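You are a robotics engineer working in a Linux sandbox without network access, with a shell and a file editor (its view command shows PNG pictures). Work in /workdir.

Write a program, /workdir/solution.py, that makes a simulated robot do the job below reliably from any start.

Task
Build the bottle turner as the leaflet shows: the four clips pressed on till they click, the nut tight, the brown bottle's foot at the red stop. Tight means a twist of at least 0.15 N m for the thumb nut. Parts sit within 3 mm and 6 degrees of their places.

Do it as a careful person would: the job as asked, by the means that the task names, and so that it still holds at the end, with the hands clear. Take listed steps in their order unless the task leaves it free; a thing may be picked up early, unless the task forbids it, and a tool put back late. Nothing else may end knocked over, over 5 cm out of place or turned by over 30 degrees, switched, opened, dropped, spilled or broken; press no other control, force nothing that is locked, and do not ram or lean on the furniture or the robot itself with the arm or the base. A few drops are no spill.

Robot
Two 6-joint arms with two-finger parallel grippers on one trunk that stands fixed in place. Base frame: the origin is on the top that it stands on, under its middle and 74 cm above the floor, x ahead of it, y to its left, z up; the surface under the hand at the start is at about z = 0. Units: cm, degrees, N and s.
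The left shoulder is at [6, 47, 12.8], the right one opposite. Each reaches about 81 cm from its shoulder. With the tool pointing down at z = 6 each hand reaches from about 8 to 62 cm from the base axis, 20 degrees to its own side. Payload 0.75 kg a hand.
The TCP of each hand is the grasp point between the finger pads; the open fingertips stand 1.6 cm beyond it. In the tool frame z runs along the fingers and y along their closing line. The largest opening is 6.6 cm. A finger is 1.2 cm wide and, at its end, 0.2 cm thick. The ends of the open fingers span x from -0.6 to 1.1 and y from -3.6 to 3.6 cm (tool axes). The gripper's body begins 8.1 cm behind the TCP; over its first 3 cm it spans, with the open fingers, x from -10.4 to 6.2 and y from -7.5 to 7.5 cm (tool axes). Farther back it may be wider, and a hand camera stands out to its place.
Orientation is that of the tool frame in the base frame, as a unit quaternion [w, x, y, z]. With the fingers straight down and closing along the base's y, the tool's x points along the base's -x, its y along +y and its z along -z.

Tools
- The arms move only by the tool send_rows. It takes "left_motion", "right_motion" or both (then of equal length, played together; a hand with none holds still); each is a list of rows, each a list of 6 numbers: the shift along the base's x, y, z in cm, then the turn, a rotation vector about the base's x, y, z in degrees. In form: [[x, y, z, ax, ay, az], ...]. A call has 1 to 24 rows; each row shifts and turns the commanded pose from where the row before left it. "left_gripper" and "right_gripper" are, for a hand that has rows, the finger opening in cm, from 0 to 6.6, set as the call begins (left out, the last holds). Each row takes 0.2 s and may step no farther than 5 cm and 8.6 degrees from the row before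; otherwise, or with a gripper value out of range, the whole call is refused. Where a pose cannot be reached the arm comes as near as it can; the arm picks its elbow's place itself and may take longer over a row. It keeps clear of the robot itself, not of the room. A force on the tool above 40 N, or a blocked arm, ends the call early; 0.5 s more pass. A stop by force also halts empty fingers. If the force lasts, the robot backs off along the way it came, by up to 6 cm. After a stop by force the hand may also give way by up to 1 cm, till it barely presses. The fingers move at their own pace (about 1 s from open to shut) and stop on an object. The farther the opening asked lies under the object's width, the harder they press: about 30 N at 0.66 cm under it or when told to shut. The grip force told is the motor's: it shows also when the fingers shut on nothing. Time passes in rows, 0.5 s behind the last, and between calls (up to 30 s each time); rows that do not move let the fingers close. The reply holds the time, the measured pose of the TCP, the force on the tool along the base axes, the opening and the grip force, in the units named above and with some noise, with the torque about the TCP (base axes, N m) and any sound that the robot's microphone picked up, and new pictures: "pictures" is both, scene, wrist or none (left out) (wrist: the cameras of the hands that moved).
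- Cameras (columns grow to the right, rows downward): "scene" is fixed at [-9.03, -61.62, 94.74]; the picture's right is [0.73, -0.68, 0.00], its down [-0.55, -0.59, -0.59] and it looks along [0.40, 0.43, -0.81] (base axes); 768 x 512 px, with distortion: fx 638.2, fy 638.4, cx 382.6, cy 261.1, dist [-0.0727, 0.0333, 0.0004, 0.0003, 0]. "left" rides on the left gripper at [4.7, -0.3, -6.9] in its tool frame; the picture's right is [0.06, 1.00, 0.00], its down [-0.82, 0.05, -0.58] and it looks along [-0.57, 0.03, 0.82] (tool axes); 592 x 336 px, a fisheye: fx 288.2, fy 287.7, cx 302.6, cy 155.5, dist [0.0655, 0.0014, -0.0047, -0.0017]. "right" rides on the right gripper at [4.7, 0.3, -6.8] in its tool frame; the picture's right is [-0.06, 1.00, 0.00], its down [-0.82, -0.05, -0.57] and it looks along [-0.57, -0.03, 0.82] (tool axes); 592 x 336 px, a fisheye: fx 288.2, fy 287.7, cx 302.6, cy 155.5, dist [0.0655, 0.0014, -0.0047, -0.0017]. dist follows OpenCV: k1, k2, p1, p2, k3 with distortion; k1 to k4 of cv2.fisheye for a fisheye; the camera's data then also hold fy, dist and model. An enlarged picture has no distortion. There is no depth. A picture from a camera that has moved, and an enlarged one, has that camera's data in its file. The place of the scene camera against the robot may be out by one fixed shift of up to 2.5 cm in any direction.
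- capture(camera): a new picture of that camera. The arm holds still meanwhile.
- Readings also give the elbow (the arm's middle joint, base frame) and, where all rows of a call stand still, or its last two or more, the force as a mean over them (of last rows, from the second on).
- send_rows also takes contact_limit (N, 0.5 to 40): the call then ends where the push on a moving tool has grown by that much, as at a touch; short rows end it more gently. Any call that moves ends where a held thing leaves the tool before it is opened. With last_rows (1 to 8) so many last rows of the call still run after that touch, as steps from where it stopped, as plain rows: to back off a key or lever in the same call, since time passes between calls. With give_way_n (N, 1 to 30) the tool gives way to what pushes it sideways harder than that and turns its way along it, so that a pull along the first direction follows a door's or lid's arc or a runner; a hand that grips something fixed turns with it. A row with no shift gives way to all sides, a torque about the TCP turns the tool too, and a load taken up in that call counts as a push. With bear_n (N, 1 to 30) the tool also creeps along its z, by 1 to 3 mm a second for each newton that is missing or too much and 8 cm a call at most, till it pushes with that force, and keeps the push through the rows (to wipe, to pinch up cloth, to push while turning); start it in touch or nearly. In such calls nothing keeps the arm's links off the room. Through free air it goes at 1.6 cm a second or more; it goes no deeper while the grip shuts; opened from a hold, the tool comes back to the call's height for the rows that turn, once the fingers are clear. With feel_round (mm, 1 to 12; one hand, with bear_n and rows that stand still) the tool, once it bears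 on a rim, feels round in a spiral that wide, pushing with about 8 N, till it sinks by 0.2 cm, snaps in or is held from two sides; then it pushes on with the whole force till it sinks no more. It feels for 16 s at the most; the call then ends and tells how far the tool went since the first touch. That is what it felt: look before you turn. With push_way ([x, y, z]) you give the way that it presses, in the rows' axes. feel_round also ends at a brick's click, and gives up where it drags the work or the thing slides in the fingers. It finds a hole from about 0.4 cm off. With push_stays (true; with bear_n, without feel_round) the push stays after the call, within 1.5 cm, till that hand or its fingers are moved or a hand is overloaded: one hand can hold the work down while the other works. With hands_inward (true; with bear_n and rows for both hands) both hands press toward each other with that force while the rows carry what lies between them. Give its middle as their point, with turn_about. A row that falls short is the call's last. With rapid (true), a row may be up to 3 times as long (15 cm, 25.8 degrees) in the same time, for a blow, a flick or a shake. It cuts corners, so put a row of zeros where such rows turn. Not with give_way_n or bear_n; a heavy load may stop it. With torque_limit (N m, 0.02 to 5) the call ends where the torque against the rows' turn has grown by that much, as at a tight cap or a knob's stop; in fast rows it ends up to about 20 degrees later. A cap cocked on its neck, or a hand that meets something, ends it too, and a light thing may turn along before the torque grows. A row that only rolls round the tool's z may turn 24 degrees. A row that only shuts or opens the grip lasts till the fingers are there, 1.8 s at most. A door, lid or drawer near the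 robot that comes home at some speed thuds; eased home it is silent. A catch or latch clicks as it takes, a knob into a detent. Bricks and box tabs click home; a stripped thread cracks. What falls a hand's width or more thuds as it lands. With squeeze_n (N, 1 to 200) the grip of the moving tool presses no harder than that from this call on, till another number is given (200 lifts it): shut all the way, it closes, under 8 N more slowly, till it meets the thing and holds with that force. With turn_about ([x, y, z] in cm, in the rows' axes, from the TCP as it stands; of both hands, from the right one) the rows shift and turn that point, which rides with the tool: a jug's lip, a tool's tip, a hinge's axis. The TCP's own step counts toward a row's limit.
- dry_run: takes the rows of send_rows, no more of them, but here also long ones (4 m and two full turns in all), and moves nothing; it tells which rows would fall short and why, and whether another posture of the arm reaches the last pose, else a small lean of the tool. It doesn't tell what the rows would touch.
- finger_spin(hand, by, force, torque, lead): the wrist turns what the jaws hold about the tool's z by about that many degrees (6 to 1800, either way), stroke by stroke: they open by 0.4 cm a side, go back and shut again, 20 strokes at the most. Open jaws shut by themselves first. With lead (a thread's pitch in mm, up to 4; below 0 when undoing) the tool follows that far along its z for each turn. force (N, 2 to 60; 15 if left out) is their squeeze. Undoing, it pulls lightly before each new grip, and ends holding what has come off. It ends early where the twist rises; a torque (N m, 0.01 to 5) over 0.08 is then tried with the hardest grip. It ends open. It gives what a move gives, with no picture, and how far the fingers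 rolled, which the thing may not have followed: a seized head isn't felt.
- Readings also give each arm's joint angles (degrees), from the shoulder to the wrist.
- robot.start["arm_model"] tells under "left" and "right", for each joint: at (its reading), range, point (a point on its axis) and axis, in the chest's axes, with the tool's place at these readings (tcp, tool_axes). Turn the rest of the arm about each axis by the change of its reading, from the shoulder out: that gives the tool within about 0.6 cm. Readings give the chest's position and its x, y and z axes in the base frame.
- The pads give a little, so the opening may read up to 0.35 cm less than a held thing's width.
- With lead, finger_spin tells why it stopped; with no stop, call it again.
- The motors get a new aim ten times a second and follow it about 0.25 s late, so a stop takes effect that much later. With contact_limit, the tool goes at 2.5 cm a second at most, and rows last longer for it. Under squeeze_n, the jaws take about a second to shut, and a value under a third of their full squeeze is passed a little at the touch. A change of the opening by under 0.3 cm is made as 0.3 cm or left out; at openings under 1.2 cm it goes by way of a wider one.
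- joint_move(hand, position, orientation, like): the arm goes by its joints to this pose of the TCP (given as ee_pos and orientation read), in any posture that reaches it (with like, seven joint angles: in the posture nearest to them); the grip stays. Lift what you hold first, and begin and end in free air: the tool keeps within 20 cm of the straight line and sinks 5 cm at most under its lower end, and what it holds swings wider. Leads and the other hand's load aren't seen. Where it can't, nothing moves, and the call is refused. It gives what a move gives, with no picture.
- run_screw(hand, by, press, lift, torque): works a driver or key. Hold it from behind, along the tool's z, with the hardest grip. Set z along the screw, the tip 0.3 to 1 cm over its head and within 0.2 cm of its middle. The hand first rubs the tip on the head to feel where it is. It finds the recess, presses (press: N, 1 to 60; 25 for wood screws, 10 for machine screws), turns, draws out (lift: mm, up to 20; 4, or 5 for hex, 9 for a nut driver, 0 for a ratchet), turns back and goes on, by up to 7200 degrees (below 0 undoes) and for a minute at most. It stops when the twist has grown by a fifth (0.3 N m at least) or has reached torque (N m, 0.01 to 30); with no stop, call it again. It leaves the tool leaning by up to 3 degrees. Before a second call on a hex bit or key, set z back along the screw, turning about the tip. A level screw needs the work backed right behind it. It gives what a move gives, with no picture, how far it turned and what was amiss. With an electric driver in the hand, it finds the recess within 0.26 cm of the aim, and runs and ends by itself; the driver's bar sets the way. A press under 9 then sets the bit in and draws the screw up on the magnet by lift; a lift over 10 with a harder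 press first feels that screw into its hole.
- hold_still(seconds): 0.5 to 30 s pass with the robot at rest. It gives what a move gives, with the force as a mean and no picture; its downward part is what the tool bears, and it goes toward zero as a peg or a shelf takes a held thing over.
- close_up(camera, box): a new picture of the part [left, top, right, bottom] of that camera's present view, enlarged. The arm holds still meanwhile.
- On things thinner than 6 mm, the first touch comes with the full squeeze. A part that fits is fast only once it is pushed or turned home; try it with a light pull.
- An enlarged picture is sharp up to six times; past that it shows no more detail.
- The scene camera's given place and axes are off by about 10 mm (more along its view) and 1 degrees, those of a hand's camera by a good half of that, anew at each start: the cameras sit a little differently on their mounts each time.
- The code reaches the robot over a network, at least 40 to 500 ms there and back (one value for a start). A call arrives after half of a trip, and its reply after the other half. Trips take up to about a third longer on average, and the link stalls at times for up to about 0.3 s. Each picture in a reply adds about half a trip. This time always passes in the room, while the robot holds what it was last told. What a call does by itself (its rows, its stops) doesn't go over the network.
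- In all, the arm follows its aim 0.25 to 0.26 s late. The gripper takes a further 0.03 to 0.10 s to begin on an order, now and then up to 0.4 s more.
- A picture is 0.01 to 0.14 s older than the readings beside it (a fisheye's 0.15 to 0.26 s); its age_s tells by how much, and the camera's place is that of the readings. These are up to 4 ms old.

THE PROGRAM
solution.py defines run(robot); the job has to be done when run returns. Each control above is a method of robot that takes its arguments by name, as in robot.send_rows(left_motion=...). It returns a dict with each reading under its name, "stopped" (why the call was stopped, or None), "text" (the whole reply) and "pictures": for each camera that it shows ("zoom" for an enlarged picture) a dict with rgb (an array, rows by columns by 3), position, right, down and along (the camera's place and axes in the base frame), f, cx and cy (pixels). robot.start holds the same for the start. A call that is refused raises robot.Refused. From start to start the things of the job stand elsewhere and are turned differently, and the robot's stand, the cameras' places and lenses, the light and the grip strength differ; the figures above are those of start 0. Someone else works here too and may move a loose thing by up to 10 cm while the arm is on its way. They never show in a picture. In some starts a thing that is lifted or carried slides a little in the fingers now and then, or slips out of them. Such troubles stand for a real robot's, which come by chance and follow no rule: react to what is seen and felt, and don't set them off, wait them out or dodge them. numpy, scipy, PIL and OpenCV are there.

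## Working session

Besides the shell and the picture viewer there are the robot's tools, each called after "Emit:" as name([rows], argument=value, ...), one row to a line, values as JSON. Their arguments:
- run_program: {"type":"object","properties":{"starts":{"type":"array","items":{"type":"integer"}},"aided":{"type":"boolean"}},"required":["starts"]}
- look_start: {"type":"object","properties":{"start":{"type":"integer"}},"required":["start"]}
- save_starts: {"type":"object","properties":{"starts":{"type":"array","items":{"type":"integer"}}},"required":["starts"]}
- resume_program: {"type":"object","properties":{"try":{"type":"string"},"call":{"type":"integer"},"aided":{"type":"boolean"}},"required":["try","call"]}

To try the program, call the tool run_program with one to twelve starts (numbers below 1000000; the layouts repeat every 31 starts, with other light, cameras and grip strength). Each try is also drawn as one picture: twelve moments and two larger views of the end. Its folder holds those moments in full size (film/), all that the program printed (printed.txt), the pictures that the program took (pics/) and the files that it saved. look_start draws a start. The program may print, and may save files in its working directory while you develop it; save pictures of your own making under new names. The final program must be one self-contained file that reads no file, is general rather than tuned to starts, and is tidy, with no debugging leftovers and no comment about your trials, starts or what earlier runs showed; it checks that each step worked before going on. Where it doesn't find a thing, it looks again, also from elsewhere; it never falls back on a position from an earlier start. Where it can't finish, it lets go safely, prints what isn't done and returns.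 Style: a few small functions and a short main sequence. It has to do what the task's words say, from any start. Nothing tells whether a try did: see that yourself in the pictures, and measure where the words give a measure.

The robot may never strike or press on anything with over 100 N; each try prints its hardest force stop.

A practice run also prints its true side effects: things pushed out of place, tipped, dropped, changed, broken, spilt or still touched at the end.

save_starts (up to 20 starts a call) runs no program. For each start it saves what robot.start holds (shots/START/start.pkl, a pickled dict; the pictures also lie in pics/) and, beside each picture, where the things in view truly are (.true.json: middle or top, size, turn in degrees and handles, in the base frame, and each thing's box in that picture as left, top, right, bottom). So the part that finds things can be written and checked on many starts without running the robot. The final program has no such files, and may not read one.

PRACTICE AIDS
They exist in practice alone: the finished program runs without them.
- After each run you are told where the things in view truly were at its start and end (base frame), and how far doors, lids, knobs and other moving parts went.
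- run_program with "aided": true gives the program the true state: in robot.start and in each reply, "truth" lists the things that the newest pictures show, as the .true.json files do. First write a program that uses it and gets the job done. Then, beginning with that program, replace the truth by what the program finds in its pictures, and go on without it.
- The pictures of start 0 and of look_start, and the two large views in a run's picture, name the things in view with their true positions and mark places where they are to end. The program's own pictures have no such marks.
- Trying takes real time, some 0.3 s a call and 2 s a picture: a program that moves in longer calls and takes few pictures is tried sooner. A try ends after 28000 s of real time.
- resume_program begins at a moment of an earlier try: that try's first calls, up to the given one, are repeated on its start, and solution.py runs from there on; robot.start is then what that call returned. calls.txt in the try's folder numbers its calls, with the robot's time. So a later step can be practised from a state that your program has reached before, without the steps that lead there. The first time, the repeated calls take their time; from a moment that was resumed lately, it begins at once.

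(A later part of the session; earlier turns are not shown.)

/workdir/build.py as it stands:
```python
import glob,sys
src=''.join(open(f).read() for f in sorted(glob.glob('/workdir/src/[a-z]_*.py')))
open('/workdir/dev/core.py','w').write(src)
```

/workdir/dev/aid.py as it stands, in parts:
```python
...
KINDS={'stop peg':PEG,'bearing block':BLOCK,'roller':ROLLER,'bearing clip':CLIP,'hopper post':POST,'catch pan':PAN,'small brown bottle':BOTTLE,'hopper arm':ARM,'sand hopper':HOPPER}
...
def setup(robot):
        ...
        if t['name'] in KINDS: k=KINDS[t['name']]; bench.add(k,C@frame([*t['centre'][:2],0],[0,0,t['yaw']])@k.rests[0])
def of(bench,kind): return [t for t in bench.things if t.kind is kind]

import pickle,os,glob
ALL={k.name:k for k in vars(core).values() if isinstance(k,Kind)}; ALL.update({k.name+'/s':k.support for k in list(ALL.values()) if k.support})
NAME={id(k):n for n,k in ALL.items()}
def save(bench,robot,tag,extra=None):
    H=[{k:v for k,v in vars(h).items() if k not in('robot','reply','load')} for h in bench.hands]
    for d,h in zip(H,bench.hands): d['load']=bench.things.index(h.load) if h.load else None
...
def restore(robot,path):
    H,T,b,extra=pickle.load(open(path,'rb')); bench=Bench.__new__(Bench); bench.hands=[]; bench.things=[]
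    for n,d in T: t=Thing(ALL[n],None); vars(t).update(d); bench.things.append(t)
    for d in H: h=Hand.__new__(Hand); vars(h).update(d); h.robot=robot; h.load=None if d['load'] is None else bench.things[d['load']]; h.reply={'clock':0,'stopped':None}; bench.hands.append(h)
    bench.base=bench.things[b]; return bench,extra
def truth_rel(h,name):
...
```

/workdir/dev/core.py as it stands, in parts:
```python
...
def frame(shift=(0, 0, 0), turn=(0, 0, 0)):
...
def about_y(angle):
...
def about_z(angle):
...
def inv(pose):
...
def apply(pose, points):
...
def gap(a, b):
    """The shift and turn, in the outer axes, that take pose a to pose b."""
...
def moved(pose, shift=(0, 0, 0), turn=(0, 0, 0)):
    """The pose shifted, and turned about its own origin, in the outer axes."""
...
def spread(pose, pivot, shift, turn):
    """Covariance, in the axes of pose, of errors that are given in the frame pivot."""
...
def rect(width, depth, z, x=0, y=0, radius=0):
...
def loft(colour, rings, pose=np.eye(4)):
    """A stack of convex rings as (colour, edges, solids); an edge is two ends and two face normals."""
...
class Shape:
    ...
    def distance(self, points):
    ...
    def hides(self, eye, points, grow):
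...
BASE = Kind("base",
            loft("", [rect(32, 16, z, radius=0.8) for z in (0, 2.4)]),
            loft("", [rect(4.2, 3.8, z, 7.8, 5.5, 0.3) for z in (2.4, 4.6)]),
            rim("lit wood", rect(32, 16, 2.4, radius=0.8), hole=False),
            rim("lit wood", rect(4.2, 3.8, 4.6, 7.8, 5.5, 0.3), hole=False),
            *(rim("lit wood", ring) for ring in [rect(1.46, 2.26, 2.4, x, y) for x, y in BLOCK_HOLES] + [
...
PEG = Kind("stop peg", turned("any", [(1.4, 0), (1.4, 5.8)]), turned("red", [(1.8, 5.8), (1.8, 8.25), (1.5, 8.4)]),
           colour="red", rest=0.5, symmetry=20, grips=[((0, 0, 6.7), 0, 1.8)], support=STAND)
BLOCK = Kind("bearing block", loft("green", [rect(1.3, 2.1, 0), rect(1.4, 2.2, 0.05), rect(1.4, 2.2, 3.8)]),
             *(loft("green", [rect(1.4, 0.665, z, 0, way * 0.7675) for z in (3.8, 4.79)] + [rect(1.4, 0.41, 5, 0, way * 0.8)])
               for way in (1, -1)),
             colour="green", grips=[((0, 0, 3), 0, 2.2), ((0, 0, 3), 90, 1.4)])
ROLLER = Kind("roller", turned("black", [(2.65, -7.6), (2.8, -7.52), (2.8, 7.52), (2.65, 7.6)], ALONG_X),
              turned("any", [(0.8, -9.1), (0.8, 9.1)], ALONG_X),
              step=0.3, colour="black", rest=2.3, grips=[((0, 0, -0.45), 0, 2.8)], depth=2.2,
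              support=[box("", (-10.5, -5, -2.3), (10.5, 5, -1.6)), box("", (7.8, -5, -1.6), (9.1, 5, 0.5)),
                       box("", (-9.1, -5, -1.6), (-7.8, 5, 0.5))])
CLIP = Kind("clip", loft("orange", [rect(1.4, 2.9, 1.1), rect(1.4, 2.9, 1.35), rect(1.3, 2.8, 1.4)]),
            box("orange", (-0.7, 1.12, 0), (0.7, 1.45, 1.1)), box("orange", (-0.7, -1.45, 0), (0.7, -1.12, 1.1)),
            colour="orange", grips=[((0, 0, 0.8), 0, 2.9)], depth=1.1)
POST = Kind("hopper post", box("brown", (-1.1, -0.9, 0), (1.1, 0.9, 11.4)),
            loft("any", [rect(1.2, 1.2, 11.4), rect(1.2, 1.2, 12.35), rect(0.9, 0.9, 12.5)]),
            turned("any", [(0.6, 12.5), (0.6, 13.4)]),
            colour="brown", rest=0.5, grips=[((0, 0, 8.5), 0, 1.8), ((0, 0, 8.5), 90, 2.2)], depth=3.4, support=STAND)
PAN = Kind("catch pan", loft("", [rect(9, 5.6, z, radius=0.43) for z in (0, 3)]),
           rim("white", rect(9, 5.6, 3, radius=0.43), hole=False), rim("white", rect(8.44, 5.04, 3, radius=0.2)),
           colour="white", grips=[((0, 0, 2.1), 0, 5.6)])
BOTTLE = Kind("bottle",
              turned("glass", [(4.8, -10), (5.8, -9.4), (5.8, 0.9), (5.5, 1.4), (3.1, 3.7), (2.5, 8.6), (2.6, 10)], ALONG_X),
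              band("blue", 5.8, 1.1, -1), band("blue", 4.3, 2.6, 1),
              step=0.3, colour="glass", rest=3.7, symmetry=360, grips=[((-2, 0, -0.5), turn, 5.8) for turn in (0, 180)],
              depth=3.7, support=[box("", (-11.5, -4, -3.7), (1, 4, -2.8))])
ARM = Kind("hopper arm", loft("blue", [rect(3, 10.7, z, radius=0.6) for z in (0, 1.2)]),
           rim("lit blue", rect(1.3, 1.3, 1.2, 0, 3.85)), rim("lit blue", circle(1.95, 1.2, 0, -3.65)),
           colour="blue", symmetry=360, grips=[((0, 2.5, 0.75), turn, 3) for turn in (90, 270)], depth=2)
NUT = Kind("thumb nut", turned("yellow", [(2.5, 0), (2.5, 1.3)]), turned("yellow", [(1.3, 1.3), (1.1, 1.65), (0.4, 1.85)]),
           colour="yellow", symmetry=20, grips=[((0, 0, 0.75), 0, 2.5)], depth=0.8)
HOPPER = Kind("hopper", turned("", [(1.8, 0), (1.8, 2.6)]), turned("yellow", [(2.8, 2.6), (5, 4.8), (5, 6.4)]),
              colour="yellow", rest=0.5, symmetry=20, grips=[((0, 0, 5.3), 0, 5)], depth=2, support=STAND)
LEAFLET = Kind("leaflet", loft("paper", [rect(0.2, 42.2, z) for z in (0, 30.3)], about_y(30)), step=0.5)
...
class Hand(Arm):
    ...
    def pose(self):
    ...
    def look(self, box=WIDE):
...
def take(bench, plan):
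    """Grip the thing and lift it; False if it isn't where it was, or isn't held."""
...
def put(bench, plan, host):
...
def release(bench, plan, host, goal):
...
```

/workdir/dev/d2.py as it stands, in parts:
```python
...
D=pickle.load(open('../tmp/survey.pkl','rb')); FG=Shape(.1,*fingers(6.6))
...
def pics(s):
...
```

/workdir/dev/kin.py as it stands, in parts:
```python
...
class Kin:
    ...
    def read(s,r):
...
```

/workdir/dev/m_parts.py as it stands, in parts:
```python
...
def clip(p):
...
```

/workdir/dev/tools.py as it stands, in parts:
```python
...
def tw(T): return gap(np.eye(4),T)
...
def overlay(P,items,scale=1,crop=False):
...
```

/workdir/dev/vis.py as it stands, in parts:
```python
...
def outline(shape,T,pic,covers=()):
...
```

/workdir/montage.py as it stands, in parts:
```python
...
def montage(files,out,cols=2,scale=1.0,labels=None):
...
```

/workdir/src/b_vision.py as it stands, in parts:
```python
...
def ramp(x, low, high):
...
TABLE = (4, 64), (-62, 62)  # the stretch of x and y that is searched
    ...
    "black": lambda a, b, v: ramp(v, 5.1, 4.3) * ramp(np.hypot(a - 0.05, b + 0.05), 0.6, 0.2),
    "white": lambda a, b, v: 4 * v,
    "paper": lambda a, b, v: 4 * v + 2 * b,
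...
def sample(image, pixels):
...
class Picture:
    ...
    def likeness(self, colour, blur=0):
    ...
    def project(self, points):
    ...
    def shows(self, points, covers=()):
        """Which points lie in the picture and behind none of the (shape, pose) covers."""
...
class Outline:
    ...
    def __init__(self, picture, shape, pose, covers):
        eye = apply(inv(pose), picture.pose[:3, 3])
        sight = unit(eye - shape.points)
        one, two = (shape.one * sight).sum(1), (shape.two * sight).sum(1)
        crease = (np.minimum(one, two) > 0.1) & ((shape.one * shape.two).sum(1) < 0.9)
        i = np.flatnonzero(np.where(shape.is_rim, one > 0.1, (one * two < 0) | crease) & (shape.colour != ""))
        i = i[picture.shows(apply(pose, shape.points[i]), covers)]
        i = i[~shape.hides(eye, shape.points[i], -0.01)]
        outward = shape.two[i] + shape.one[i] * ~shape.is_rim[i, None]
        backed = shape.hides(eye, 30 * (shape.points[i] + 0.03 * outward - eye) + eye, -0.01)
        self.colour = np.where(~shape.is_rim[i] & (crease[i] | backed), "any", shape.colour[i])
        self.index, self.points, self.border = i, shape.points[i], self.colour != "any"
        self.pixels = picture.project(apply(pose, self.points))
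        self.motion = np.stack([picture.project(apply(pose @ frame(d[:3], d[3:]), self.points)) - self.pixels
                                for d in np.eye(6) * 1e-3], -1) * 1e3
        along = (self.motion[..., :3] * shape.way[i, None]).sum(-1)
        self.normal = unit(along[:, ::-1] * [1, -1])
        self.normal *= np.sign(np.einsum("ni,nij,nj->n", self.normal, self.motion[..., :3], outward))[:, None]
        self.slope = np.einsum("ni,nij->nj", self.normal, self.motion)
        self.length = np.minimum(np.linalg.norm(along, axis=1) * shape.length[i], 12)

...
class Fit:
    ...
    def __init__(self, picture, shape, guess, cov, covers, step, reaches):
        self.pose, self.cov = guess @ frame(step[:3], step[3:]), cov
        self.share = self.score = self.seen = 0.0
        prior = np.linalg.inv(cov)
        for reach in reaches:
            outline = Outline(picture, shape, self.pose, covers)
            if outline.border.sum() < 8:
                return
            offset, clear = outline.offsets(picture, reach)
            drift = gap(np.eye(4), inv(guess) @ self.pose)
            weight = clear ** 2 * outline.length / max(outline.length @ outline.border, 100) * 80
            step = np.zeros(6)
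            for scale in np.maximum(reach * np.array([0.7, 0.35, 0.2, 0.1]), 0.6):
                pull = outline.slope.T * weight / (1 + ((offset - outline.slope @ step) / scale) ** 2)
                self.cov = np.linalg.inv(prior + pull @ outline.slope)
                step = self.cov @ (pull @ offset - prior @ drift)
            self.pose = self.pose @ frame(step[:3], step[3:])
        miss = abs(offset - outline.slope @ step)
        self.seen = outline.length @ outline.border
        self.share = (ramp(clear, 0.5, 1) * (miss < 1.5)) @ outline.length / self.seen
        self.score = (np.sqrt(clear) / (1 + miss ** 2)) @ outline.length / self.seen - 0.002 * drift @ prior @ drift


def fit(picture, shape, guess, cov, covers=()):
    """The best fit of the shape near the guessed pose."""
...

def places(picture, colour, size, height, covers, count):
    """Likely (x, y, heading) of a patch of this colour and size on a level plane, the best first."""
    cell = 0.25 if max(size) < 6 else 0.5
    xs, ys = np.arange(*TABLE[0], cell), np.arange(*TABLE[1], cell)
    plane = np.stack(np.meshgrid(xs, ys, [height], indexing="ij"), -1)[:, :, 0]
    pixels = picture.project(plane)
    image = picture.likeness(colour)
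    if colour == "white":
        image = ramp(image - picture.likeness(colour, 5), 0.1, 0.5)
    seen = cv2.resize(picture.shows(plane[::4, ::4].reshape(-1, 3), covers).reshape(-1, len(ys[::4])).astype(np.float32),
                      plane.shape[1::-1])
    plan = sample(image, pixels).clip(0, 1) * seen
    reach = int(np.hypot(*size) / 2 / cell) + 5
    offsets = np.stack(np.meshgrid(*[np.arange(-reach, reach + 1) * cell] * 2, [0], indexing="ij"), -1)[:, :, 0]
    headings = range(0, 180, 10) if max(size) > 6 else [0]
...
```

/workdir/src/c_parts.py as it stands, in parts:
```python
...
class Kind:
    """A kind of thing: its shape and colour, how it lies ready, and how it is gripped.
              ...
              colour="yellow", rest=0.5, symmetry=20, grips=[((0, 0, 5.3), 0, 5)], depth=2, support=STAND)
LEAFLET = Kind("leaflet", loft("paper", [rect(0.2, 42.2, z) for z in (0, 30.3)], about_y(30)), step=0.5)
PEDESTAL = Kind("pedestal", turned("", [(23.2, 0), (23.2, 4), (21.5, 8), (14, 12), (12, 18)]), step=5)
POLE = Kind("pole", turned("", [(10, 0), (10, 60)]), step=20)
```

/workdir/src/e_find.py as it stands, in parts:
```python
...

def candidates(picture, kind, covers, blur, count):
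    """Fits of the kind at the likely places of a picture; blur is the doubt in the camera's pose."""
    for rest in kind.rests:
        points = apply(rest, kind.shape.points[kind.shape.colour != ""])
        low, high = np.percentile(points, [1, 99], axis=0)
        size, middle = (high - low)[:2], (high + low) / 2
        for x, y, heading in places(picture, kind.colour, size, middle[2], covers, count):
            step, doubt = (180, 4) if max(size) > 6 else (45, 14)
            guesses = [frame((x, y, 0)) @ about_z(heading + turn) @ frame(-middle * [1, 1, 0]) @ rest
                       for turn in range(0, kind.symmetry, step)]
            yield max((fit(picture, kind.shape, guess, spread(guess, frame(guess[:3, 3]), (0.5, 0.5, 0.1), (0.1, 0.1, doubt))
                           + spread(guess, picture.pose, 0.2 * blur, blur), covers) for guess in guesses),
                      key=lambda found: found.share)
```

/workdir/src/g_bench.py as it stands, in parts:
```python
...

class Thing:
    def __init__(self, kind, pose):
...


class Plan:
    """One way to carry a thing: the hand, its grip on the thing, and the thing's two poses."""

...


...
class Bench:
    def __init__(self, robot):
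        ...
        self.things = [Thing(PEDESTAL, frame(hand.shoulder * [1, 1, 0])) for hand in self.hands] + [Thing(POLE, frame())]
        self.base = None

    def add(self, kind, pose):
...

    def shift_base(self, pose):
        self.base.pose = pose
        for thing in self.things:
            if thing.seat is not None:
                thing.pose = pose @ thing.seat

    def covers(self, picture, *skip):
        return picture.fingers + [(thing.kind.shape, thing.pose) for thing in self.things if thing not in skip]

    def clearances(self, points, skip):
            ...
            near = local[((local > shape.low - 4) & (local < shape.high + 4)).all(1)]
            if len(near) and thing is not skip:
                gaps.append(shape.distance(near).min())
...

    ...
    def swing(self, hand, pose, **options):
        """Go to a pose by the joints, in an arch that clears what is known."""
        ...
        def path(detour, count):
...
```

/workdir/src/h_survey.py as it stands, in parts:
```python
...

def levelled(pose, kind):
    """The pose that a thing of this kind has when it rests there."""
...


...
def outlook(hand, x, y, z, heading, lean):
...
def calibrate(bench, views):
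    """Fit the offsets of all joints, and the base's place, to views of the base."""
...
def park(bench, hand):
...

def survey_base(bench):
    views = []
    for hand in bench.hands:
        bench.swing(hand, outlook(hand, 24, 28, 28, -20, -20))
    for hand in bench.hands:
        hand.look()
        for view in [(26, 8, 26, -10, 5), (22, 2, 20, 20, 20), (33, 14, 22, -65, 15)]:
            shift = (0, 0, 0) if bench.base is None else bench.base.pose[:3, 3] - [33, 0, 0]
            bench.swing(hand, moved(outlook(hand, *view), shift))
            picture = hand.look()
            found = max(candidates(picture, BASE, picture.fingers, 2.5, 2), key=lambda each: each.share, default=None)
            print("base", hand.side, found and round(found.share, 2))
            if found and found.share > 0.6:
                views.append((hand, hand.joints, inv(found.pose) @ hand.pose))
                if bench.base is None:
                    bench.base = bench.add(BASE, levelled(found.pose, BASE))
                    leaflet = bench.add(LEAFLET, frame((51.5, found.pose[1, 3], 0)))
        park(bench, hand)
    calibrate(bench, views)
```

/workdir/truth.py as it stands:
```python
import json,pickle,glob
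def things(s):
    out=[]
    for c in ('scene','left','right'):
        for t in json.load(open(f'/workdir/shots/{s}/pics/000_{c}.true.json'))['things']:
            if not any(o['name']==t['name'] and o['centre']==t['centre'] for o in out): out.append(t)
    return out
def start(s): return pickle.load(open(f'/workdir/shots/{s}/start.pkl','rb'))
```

View /workdir/tmp/m.png

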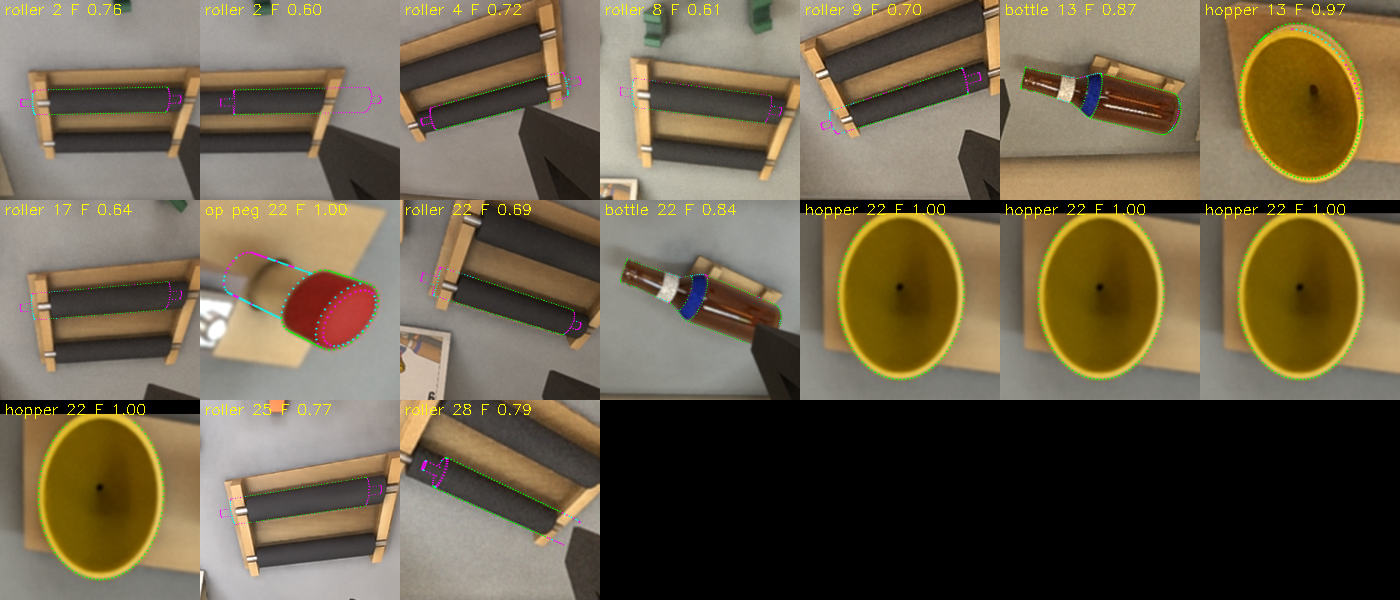

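```bash
cd /workdir && python3 - <<'EOF'
p='src/b_vision.py'; s=open(p).read()
i=s.index("def places(")
s=s[:i]+'''def places(picture, colour, size, heights, covers, count):
    """Likely (x, y, heading) of a patch of this colour and size on level planes, the best first."""
    cell = 0.25 if max(size) < 6 or colour == "white" else 0.5
    xs, ys = np.arange(*TABLE[0], cell), np.arange(*TABLE[1], cell)
    image, plan = picture.likeness(colour), 0
    if colour == "white":
        image = ramp(image - picture.likeness(colour, 5), 0.05, 0.4)
    for height in heights:
        plane = np.stack(np.meshgrid(xs, ys, [height], indexing="ij"), -1)[:, :, 0]
        seen = picture.shows(plane[::4, ::4].reshape(-1, 3), covers).reshape(-1, len(ys[::4]))
        plan += sample(image, picture.project(plane)).clip(0, 1) * cv2.resize(np.float32(seen), plane.shape[1::-1]) / len(heights)
    reach = int((np.hypot(*size) / 2 + 1.5) / cell)
    offsets = np.stack(np.meshgrid(*[np.arange(-reach, reach + 1) * cell] * 2, [0], indexing="ij"), -1)[:, :, 0]
    headings = range(0, 180, 10) if max(size) > 4 else [0]
    scores = []
    for heading in headings:
        out = (abs(apply(about_z(-heading), offsets)[..., :2]) - np.array(size) / 2).max(-1)
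        inside = (out <= 0) & ((out > -0.4) | (colour != "white"))
        around = (out > 0.5) & (out < 1.5) | (out < -1) & (colour == "white")
        scores.append(cv2.filter2D(plan, -1, inside / inside.sum() - 0.7 * around / around.sum()))
    score, found = np.max(scores, 0), []
    while len(found) < count and score.max() > 0.15:
        i, j = np.unravel_index(score.argmax(), score.shape)
        found.append((xs[i], ys[j], headings[np.argmax([s[i, j] for s in scores])]))
        score[np.linalg.norm(plane[..., :2] - found[-1][:2], axis=2) < max(2.2, max(size) / 5)] = 0
    return found
'''
s=s.replace('''        i = i[picture.shows(apply(pose, shape.points[i]), covers)]
        i = i[~shape.hides(eye, shape.points[i], -0.01)]
''','''        i = i[~shape.hides(eye, shape.points[i], -0.01)]
        shown = picture.shows(apply(pose, shape.points[i]), covers)
        self.whole, i = shown.sum() / max(len(i), 1), i[shown]
''')
s=s.replace('self.share = self.score = self.seen = 0.0','self.share = self.score = self.seen = self.whole = 0.0')
s=s.replace('self.seen = outline.length @ outline.border\n','self.seen, self.whole = outline.length @ outline.border, outline.whole\n')
open(p,'w').write(s)

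p='src/e_find.py'; s=open(p).read()
i=s.index("def candidates(")
s=s[:i]+'''def candidates(picture, kind, covers, blur, count):
    """Fits of the kind at the likely places of a picture; blur is the doubt in the camera's pose."""
    for rest in kind.rests:
        points = apply(rest, kind.shape.points[np.isin(kind.shape.colour, [kind.colour, "lit " + kind.colour])])
        low, high = np.percentile(points, [1, 99], axis=0)
        size, middle = high - low, (high + low) / 2
        heights = middle[2] + (np.linspace(-0.25, 0.4, 4) * size[2] if size[2] > 2 * max(size[:2]) else np.zeros(1))
        for x, y, heading in places(picture, kind.colour, size[:2], heights, covers, count):
            step, doubt = (180, 4) if max(size[:2]) > 4 else (45, 14)
            guesses = [frame((x, y, 0)) @ about_z(heading + turn) @ frame(-middle * [1, 1, 0]) @ rest
                       for turn in range(0, kind.symmetry, step)]
            yield max((fit(picture, kind.shape, guess, spread(guess, frame(guess[:3, 3]), (0.5, 0.5, 0.1), (0.1, 0.1, doubt))
                           + spread(guess, picture.pose, 0.2 * blur, blur), covers) for guess in guesses),
                      key=lambda found: found.score)
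'''
open(p,'w').write(s)
EOF
python3 build.py; cat > dev/d5.py <<'EOF'
from d2 import *
NAMES={BOTTLE:'small brown bottle',HOPPER:'sand hopper',PEG:'stop peg',POST:'hopper post',ARM:'hopper arm',NUT:'-',PAN:'catch pan',ROLLER:'roller',BLOCK:'bearing block',CLIP:'bearing clip'}
N={ROLLER:2,BLOCK:4,CLIP:4}
R={k:[] for k in NAMES}; ims=[];lab=[];t0=time.time()
for s in D:
    Ps=pics(s); G=frame([51.5,3,0]); Lf=max((fit(Ps[k],LEAFLET.shape,G,spread(G,G,[2.5,5,.1],[.2,1,5]),Ps[k].cov) for k in (1,4)),key=lambda f:f.share).pose
    b=[t for t in D[s][0] if t['name']=='turner base'][0]; B=frame([*b['centre'][:2],0],[0,0,b['yaw']])
    known=[(LEAFLET.shape,Lf),(BASE.shape,B)]
    for kind in NAMES:
        tr=[np.array(t['centre'][:2]) for t in D[s][0] if t['name']==NAMES[kind]]; Fs=[]
        for j in ((0,2) if kind in N else (3,5)):
            P=Ps[j]; cov=P.cov+known; Fs+=[(F.score*min(1,.3+F.whole),P,F,cov) for F in candidates(P,kind,cov,.5,N.get(kind,1)+2) if F.whole>.4]
        Fs.sort(key=lambda f:-f[0]); keep=[]
        for f in Fs:
            if all(kind.shape.distance(apply(inv(k[2].pose)@f[2].pose,kind.shape.points[::7])).min()>0 for k in keep): keep.append(f)
        txt=[]
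        for n,f in enumerate(keep[:N.get(kind,1)+1]):
            d=min([np.linalg.norm(f[2].pose[:2,3]-x) for x in tr]+[99]); txt.append('%s%d/%d%s'%('(' if n>=N.get(kind,1) else '',f[2].share*100,f[2].score*100,'' if d<2.2 else '?'))
            if (n<N.get(kind,1))==(f[2].share<.7): ims.append(overlay(f[1],[(kind.shape,f[2].pose,f[3])],3,200)); lab.append('%s %d %.2f'%(kind.name[-6:],s,f[2].share))
        known+=[(kind.shape,f[2].pose) for f in keep[:N.get(kind,1)] if f[2].share>.5]
        R[kind].append(' '.join(txt))
for k in NAMES: print(k.name,' | '.join(R[k]))
print(time.time()-t0)
if ims: montage(ims[:35],'../tmp/m.png',7,1,lab)
EOF
cd dev && python3 d5.py
```

```text
bottle 86/78 (30/50? | 88/86 (23/31? | 88/82 (23/35? | 89/80 (26/35? | 90/87 (24/37? | 87/80 (22/36? | 93/94 (16/27? | 86/73 (49/52? | 87/82 (32/39? | 88/87 (22/31?
hopper 96/114 (15/30? | 98/114 (10/58? | 100/94 | 100/96 | 100/109 | 100/106 (14/35? | 100/99 (12/63? | 100/98 | 98/105 | 100/98 (22/69?
stop peg 100/189 (21/109? | 100/183 (5/105? | 100/186 | 100/166 | 100/192 | 97/185 | 100/189 (11/118? | 100/167 (7/100? | 100/186 | 100/185
hopper post 69/107 (27/91? | 63/115 (24/83? | 46/95 (24/75? | 78/115 (17/67? | 51/116 (11/69? | 69/112 (20/69? | 68/115 (24/74? | 54/133 (16/56? | 61/113 (25/60? | 87/118 (18/80?
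hopper arm 100/90 | 100/97 | 100/111 | 97/92 | 99/100 | 100/113 | 100/94 | 96/89 (18/36? | 99/91 | 100/89
thumb nut 97/138? | 92/130? | 88/123? | 95/141? | 79/110? (1/53? | 93/133? (0/46? | 83/117? (0/24? | 84/91? (0/53? | 72/109? | 79/129? (3/46?
catch pan 37/49? (39/50? | 39/49? (35/43? | 94/73 (44/49? | 46/53 (37/43? | 93/91 (40/50? | 89/77 (35/44? | 82/82 (40/51? | 37/47? (23/29? | 80/61 (35/40? | 91/85 (36/44?
roller 71/94 68/89 (33/40? | 96/110 93/107 (35/45? | 90/107 90/104 (30/37? | 91/108 83/100 (38/47? | 95/107 91/104 (45/57? | 92/111 76/96 (4/18? | 86/107 87/106 (48/56? | 94/115 91/114 (37/44? | 96/112 96/110 (30/37? | 98/114 96/111 (48/64?
bearing block 97/138 82/137 99/137 86/136 | 99/152 91/137 80/133 96/114 | 96/149 98/148 99/143 98/142 | 95/145 97/137 89/130 74/128 | 100/150 100/141 74/141 97/140 | 98/138 87/131 65/131 92/125 | 95/145 96/134 81/127 93/125 | 98/143 96/133 92/127 89/115 | 100/158 94/148 98/146 99/141 | 99/148 100/143 98/141 100/128
clip 85/180? 90/175 85/169 87/156 (8/125? | 83/171 76/157 92/152 18/122? (7/82? | 93/173 88/157 87/145 48/144? (6/144? | 78/168? 85/165 84/159 85/153 (18/131? | 90/164 92/164 91/158? 97/154 (7/126? | 95/159 75/154 84/151? 80/146 (38/121? | 79/161 82/160 96/150 96/150? (17/116? | 85/162 99/155? 86/151 74/135 (36/121? | 94/165 91/164? 84/159 90/153 (27/124? | 93/164 85/159? 90/153 80/143 (33/124?
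165.2748827934265
```

View /workdir/tmp/m.png

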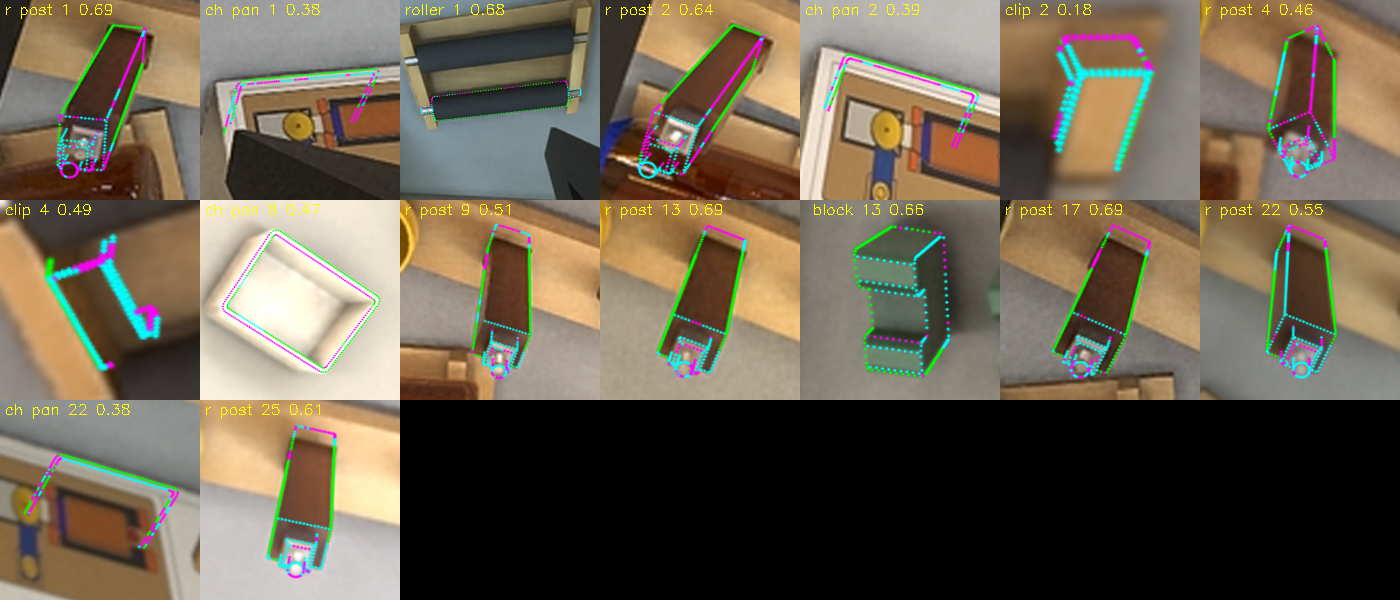

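```bash
cd /workdir/dev && cat > d6.py <<'EOF'
from d2 import *
ims=[];lab=[]
for s in D:
    t=[t for t in D[s][0] if t['name']=='catch pan'][0]
    for j in (3,4):
        P=pics(s)[j]; u=P.project(np.array(t['centre'])); 
        im=cv2.warpAffine(np.ascontiguousarray(P.data['rgb'][:,:,::-1]),np.array([[1.6,0,110-1.6*u[0]],[0,1.6,110-1.6*u[1]]]),(220,220),flags=cv2.INTER_CUBIC); ims.append(im); lab.append('%d %d'%(s,j))
montage(ims,'../tmp/m.png',7,1,lab)
EOF
python3 d6.py
```

```text
(no output)
```

View /workdir/tmp/m.png

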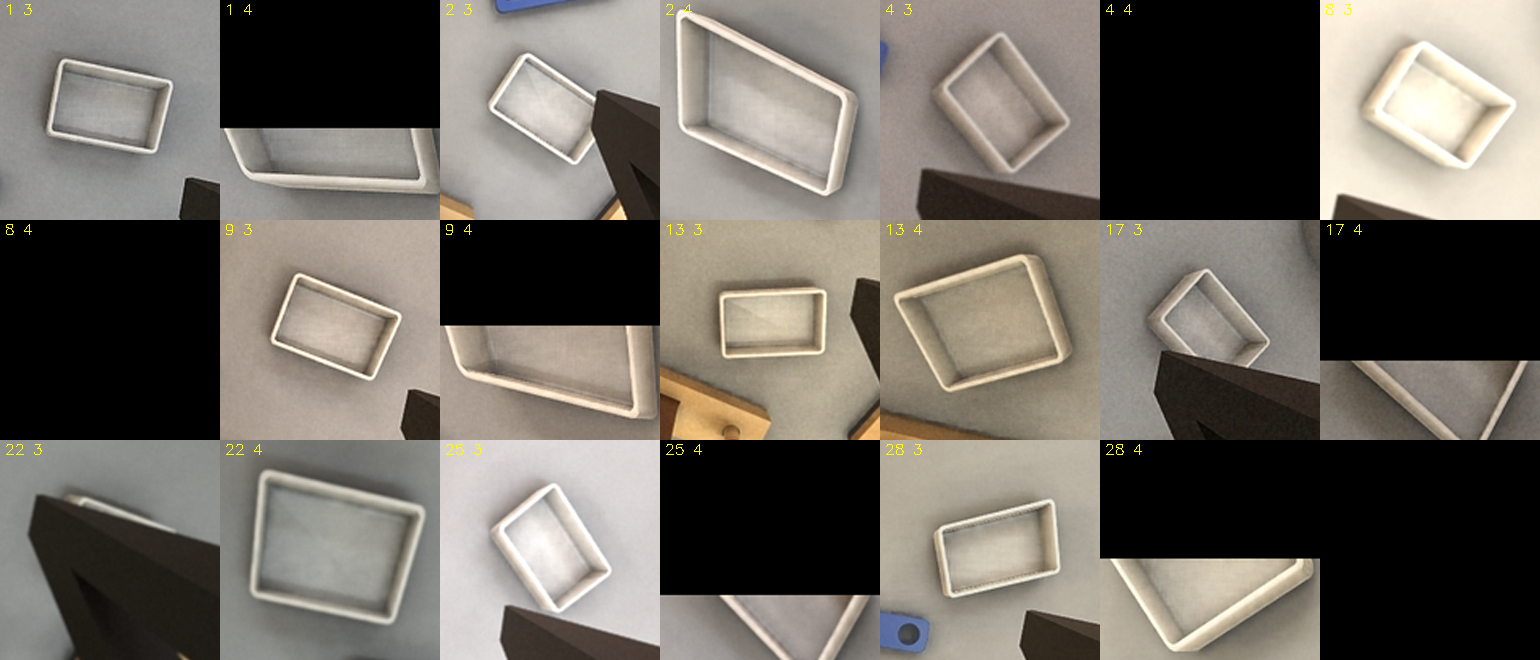

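```bash
cd /workdir && python3 - <<'EOF'
p='src/b_vision.py'; s=open(p).read()
s=s.replace('"white": lambda a, b, v: 4 * v,','"white": lambda a, b, v: 4 * cv2.dilate(v, np.ones((3, 3))),')
s=s.replace("        self.score = (np.sqrt(clear) / (1 + miss ** 2)) @ outline.length / self.seen - 0.002 * drift @ prior @ drift",
"        edges = (np.sqrt(clear) / (1 + miss ** 2)) @ outline.length / outline.length.sum()\n        self.score = 0.35 * self.share + 0.65 * edges - 0.0015 * drift @ prior @ drift")
s=s.replace("ramp(image - picture.likeness(colour, 5), 0.05, 0.4)","ramp(image - picture.likeness(colour, 4), 0.03, 0.3)")
open(p,'w').write(s)
p='src/e_find.py'; s=open(p).read()
s=s.replace('''            yield max((fit(picture, kind.shape, guess, spread(guess, frame(guess[:3, 3]), (0.5, 0.5, 0.1), (0.1, 0.1, doubt))
                           + spread(guess, picture.pose, 0.2 * blur, blur), covers) for guess in guesses),
                      key=lambda found: found.score)
''','''            fits = []
            for guess in guesses:
                cov = spread(guess, frame(guess[:3, 3]), (0.5, 0.5, 0.1), (0.1, 0.1, doubt))
                support = [(kind.support.shape, guess)] if kind.support and rest is kind.rests[0] else []
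                fits.append(fit(picture, kind.shape, guess, cov + spread(guess, picture.pose, 0.2 * blur, blur), covers + support))
            yield max(fits, key=lambda found: found.score)
''')
open(p,'w').write(s)
p='src/c_parts.py'; s=open(p).read()
s=s.replace('''LEAFLET = Kind("leaflet", loft("paper", [rect(0.2, 42.2, z) for z in (0, 30.3)], about_y(30)), step=0.5)''','''LEAFLET = Kind("leaflet", loft("paper", [rect(0.2, 42.2, z) for z in (0, 30.3)], about_y(30)), step=0.5)
EASEL = Kind("easel", loft("", [rect(20, 45, 0, 8.8), rect(3, 45, 27.5, 16)]), step=3)''')
open(p,'w').write(s)
s=open('dev/d5.py').read()
s=s.replace("known=[(LEAFLET.shape,Lf)","known=[(EASEL.shape,Lf)").replace("f[2].share<.7","f[2].score<.62")
open('dev/d5.py','w').write(s)
EOF
python3 build.py; cd dev && python3 d5.py
```

```text
bottle 86/75 (40/44? | 88/81 (23/26? | 88/79 (29/30? | 89/78 (27/29? | 90/82 (24/30? | 87/79 (22/29? | 89/83 (16/21? | 86/74 (49/38? | 87/79 (32/33? | 88/82 (22/26?
hopper 97/91 (15/18? | 98/89 (21/31? | 100/96 | 100/90 | 100/94 | 100/92 (14/20? | 100/96 (21/31? | 100/99 | 98/90 | 100/91 (26/32?
stop peg 100/77 (19/30? | 100/76 (16/25? | 100/74 | 100/73 | 100/77 | 96/76 | 100/76 (16/30? | 100/72 (7/21? | 100/76 | 100/77
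hopper post 83/64 (45/41? | 77/62 (41/39? | 77/54 (39/36? | 82/67 (35/30? | 64/62 (29/30? | 81/69 (32/29? | 91/74 (45/39? | 70/61 (22/23? | 76/68 (36/31? | 87/71 (36/35?
hopper arm 100/94 | 98/83 | 100/92 | 97/94 | 99/95 | 100/93 | 100/96 | 96/91 (18/23? | 99/90 | 100/92
thumb nut 97/81? | 93/77? | 88/74? | 95/81? | 79/66? (1/21? | 93/78? (0/16? | 83/70? (0/10? | 84/63? (0/20? | 72/64? | 79/72? (3/21?
catch pan 100/94 (44/49? | 100/87 (37/43? | 94/80 (44/48? | 42/48 (40/42? | 100/95 (47/51? | 99/88 (45/49? | 99/91 (40/42? | 50/53? (35/41? | 83/69 (38/43? | 100/91 (33/38?
roller 71/71 69/68 (34/32? | 96/89 94/88 (39/35? | 91/84 91/83 (31/30? | 91/85 85/80 (37/37? | 95/87 91/83 (28/35? | 92/87 76/73 (2/8? | 87/84 88/83 (37/35? | 92/87 94/86 (28/31? | 96/89 96/88 (30/30? | 99/89 96/87 (48/48?
bearing block 99/85 100/82 86/73 83/67 | 98/83 96/77 99/76 90/73 | 96/80 100/80 98/78 98/77 | 94/80 98/79 95/74 89/70 | 99/86 100/81 100/80 97/79 | 92/81 92/80 98/79 87/77 | 99/82 97/78 93/73 81/69 | 98/80 96/76 89/75 91/72 | 99/83 94/81 99/80 98/78 | 100/83 99/81 98/80 100/81
clip 85/77? 90/76 87/76 85/74 (34/46? | 92/82 83/74 76/68 20/40? (7/29? | 92/77 88/77 87/75 77/74? (49/51? | 85/80 85/74 85/72 78/72? (17/40? | 91/84? 97/82 90/80 92/77 (41/40? | 95/82 84/77? 83/69 77/69 (38/42? | 96/84? 96/83 79/71 82/71 (21/39? | 99/86? 86/77 85/75 74/70 (36/43? | 97/83 91/83? 94/79 90/74 (35/43? | 90/81 85/79? 93/76 80/73 (33/42?
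162.39845943450928
```

```bash
cd /workdir/dev && cat > d6.py <<'EOF'
from d2 import *
ims=[];lab=[]
for s in (8,25,4):
    t=[t for t in D[s][0] if t['name']=='catch pan'][0]; P=pics(s)[3]; G=frame([*t['centre'][:2],0],[0,0,t['yaw']])
    F=fit(P,PAN.shape,G,spread(G,G,(.5,.5,.1),(.1,.1,4))+spread(G,P.pose,.1,.5),P.cov); print(F.share,F.score,gap(G,F.pose))
    ims.append(overlay(P,[(PAN.shape,F.pose,P.cov)],5,450)); 
    print(places(P,'white',(9,5.6),[3],P.cov,3),tw(G))
montage(ims,'../tmp/m.png',7,1)
EOF
python3 d6.py
```

```text
0.42448718696706594 0.4889104756767513 [-0.19  0.19  0.11  0.18  0.14 -0.03]
[(np.float64(13.75), np.float64(-10.25), 80), (np.float64(53.25), np.float64(-13.75), 100), (np.float64(53.0), np.float64(-27.75), 100)] [  13.6  -10.2    0.    -0.    -0.  -101. ]
0.814826772351486 0.6923234379046806 [ 0.16 -0.13 -0.04 -0.08 -0.07  0.29]
[(np.float64(15.0), np.float64(-15.25), 60), (np.float64(35.5), np.float64(-62.0), 0), (np.float64(32.5), np.float64(-62.0), 0)] [  14.8  -15.1    0.    -0.    -0.  -121. ]
0.9490846617655141 0.8150418367981074 [-0.28  0.39  0.19  0.37  0.29  0.92]
[(np.float64(13.5), np.float64(-14.5), 60), (np.float64(63.75), np.float64(-16.0), 0), (np.float64(47.5), np.float64(-34.25), 100)] [  13.8  -14.9    0.    -0.    -0.  -119. ]
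```

View /workdir/tmp/m.png

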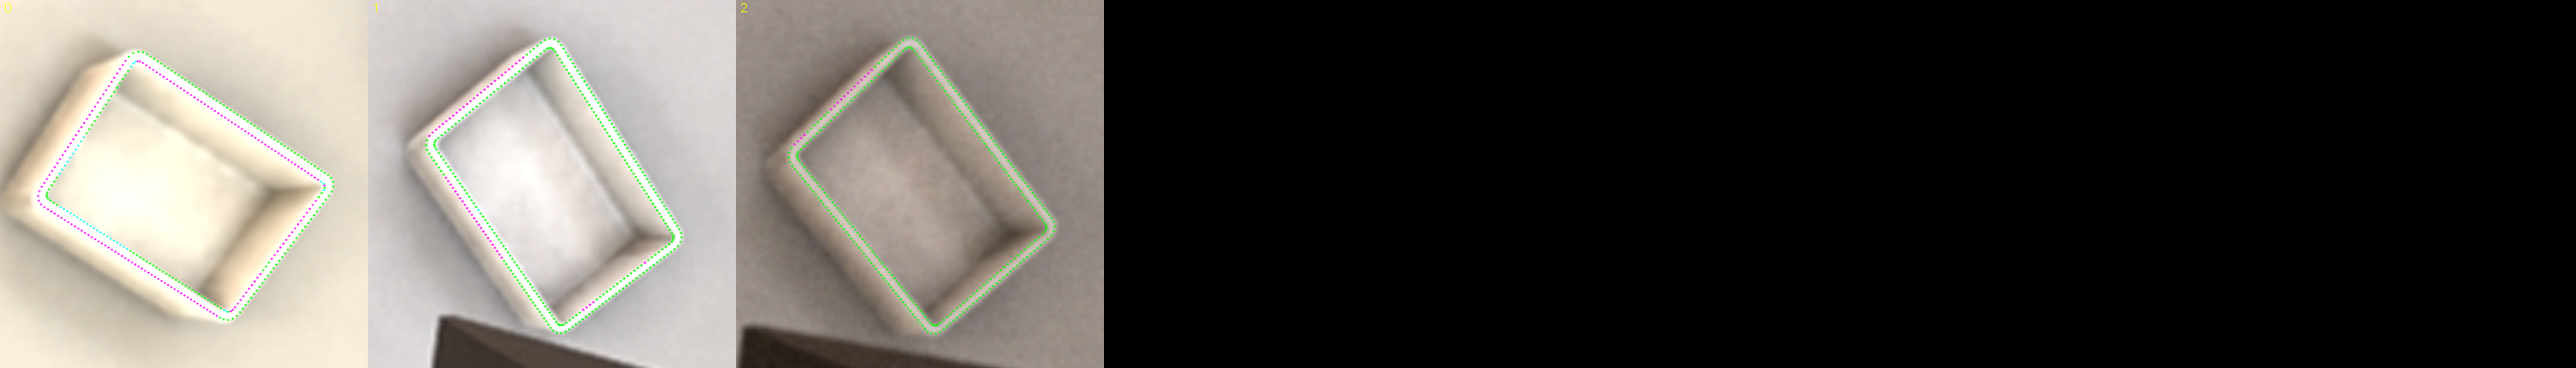

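```bash
cd /workdir && python3 - <<'EOF'
p='src/g_bench.py'; s=open(p).read()
a=s.index("class Thing:"); b=s.index("class Plan:")
s=s[:a]+'''STOCK = {BOTTLE: 1, HOPPER: 1, PEG: 1, POST: 1, ARM: 1, NUT: 1, PAN: 1, ROLLER: 2, BLOCK: 4, CLIP: 4}


class Thing:
    """pose is None while it isn't found; home is where its support stands; seat is its place on the base, once fitted."""

    def __init__(self, kind, pose=None):
        self.kind, self.pose, self.home, self.seat, self.score = kind, pose, None, None, 0


'''+s[b:]
a=s.index("        self.base = None\n"); b=s.index("    def shift_base")
s=s[:a]+'''        self.base, self.easel = Thing(BASE), Thing(EASEL)
        self.things += [self.base, self.easel] + [Thing(kind) for kind in STOCK for _ in range(STOCK[kind])]

    def loose(self, *kinds):
        return [thing for thing in self.things if thing.kind in kinds and thing.seat is None]

    def shapes(self, *skip):
        return ([(thing.kind.shape, thing.pose) for thing in self.things if thing.pose is not None and thing not in skip]
                + [(thing.kind.support.shape, thing.home) for thing in self.things if thing.home is not None])

'''+s[b:]
s=s.replace("        return picture.fingers + [(thing.kind.shape, thing.pose) for thing in self.things if thing not in skip]","        return picture.fingers + self.shapes(*skip)")
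s=s.replace('''        for thing in self.things:
            local, shape = apply(inv(thing.pose), points), thing.kind.shape
''','''        for shape, pose in self.shapes(skip):
            local = apply(inv(pose), points)
''').replace("if len(near) and thing is not skip:","if len(near):")
open(p,'w').write(s)

p='src/h_survey.py'; s=open(p).read()
a=s.index("def survey_base")
s=s[:a]+'''def survey_base(bench):
    views, leaflets = [], []
    for hand in bench.hands:
        bench.swing(hand, outlook(hand, *OUTLOOKS[0]))
    for hand in bench.hands:
        hand.look()
        for view in [(26, 8, 26, -10, 5), (22, 2, 20, 20, 20), (33, 14, 22, -65, 15)]:
            shift = (0, 0, 0) if bench.base.pose is None else bench.base.pose[:3, 3] - [33, 0, 0]
            bench.swing(hand, moved(outlook(hand, *view), shift))
            picture = hand.look()
            found = max(candidates(picture, BASE, picture.fingers, 2.5, 2), key=lambda each: each.share, default=None)
            print("base", hand.side, found and round(found.share, 2))
            if found and found.share > 0.6:
                views.append((hand, hand.joints, inv(found.pose) @ hand.pose))
                guess = frame((51.5, found.pose[1, 3], 0))
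                leaflet = fit(picture, LEAFLET.shape, guess, spread(guess, guess, (2.5, 4, 0.5), (1, 2, 5)), picture.fingers)
                leaflets.append((leaflet.score * leaflet.whole, inv(found.pose) @ leaflet.pose))
                if bench.base.pose is None:
                    bench.base.pose, bench.easel.pose = levelled(found.pose, BASE), guess
        park(bench, hand)
    calibrate(bench, views)
    bench.easel.pose = levelled(bench.base.pose @ max(leaflets, key=lambda each: each[0])[1], EASEL)
    print("leaflet", [round(each[0], 2) for each in leaflets], gap(np.eye(4), bench.easel.pose))


def scan(bench, picture, kind):
    """Enter the loose things of this kind that the picture shows."""
    things = bench.loose(kind)
    covers = picture.fingers + [each for each in bench.shapes(*things) if not kind.support or each[0] is not kind.support.shape]
    for found in candidates(picture, kind, covers, 0.5, len(things) + 2):
        score, points = found.score * min(1, 0.35 + found.whole), apply(found.pose, kind.shape.points[::7])
        twins = [thing for thing in things if thing.pose is not None and kind.shape.distance(apply(inv(thing.pose), points)).min() < 0]
        thing = min(twins or things, key=lambda each: each.score)
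        if score > max(thing.score, FAINT):
            thing.pose, thing.score = levelled(found.pose, kind), score
            thing.home = thing.pose if kind.support else None


def search(bench, hands, kinds):
    """Look from one outlook after another till every loose thing of these kinds is found."""
    for k, view in enumerate(OUTLOOKS):
        for hand in hands:
            if k > 1 and all(thing.score > CLEAR for thing in bench.loose(*kinds)):
                return
            bench.swing(hand, outlook(hand, *view))
            picture = hand.look()
            for kind in kinds:
                if any(thing.score < 0.75 for thing in bench.loose(kind)):
                    scan(bench, picture, kind)
            print("scan", k, hand.side, [round(thing.score * 100) for thing in bench.loose(*kinds)])
            if k > 1:
                park(bench, hand)
'''
s=s.replace('''def levelled(''','''FAINT, CLEAR = 0.42, 0.58  # scores of a fit that may be, and of one that surely is, the thing looked for
# x, y, z, heading and lean of the left hand where it looks for things; the right hand's are their mirror image
OUTLOOKS = [(24, 28, 28, -20, -20), (37, 33, 26, 0, 15), (28, 22, 26, 25, -15), (30, 44, 26, -50, -10), (24, 10, 26, -30, -15),
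            (40, 20, 24, 10, 10), (38, 50, 24, 0, 10)]


def levelled(''')
open(p,'w').write(s)

s=open('dev/aid.py').read()
s=s.replace("def of(bench,kind): return [t for t in bench.things if t.kind is kind]","""def of(bench,kind): return [t for t in bench.things if t.kind is kind]
def compare(bench,T):
    b=[t for t in T if t['name']=='turner base'][0]; B=frame([*b['centre'][:2],0],[0,0,b['yaw']]); C=bench.base.pose@inv(B); print('world shift',tw(C))
    for t in T:
        if t['name'] in KINDS:
            k=KINDS[t['name']]; G=C@frame([*t['centre'][:2],0],[0,0,t['yaw']])@k.rests[0]
            ds=[gap(G,th.pose) for th in of(bench,k) if th.pose is not None]; print('  ',t['name'],min(ds,key=lambda d:np.linalg.norm(d[:2]))[[0,1,5]] if ds else None)""")
s=s.replace("bench.base=bench.things[b]; return","bench.base=bench.things[b]; bench.easel=bench.things[b+1]; return")
open('dev/aid.py','w').write(s)
EOF
python3 build.py
cat > solution.py <<'EOF'
import sys; sys.path.insert(0,'/workdir/dev')
from aid import *
def run(robot):
    robot=setup(robot)
    bench=Bench(robot); survey_base(bench); search(bench,bench.hands,list(STOCK)); compare(bench,robot.start['truth'])
    L,R=bench.hands; park(bench,L)
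    def do(kind,h,host,seat):
        save(bench,robot,kind.name)
        P=min((bench.plan(h,th,host.pose@seat) for th in bench.loose(kind)),key=lambda p:p.cost)
        print('plan %.2f'%P.cost,'lean',np.degrees(np.arcsin(-P.grasp[2,0])),P.width); take(bench,P); goal=put(bench,P,host)
        release(bench,P,host,goal); return P.thing
    B=bench.base
    post=do(POST,R,B,frame((7.8,5.5,1.2)))
    arm=do(ARM,R,B,frame((7.8,1.65,12.6)))
    save(bench,robot,'end')
EOF
python3 - <<'EOF'
import sys; sys.path[:0]=['/workdir','/workdir/dev']
from truth import things; from core import *
for s in range(31):
    b=[t for t in things(s) if t['name']=='turner base'][0]; B=frame([*b['centre'][:2],0],[0,0,b['yaw']]); p=apply(B,[7.8,5.5,0]); print(s,'%.0f'%np.linalg.norm(p[:2]-[6,-47]),end='; ')
EOF
```

```text
0 47; 1 53; 2 51; 3 50; 4 55; 5 49; 6 52; 7 50; 8 57; 9 57; 10 55; 11 45; 12 56; 13 53; 14 51; 15 50; 16 53; 17 57; 18 57; 19 53; 20 55; 21 52; 22 61; 23 51; 24 52; 25 62; 26 55; 27 52; 28 55; 29 52; 30 56; 
```

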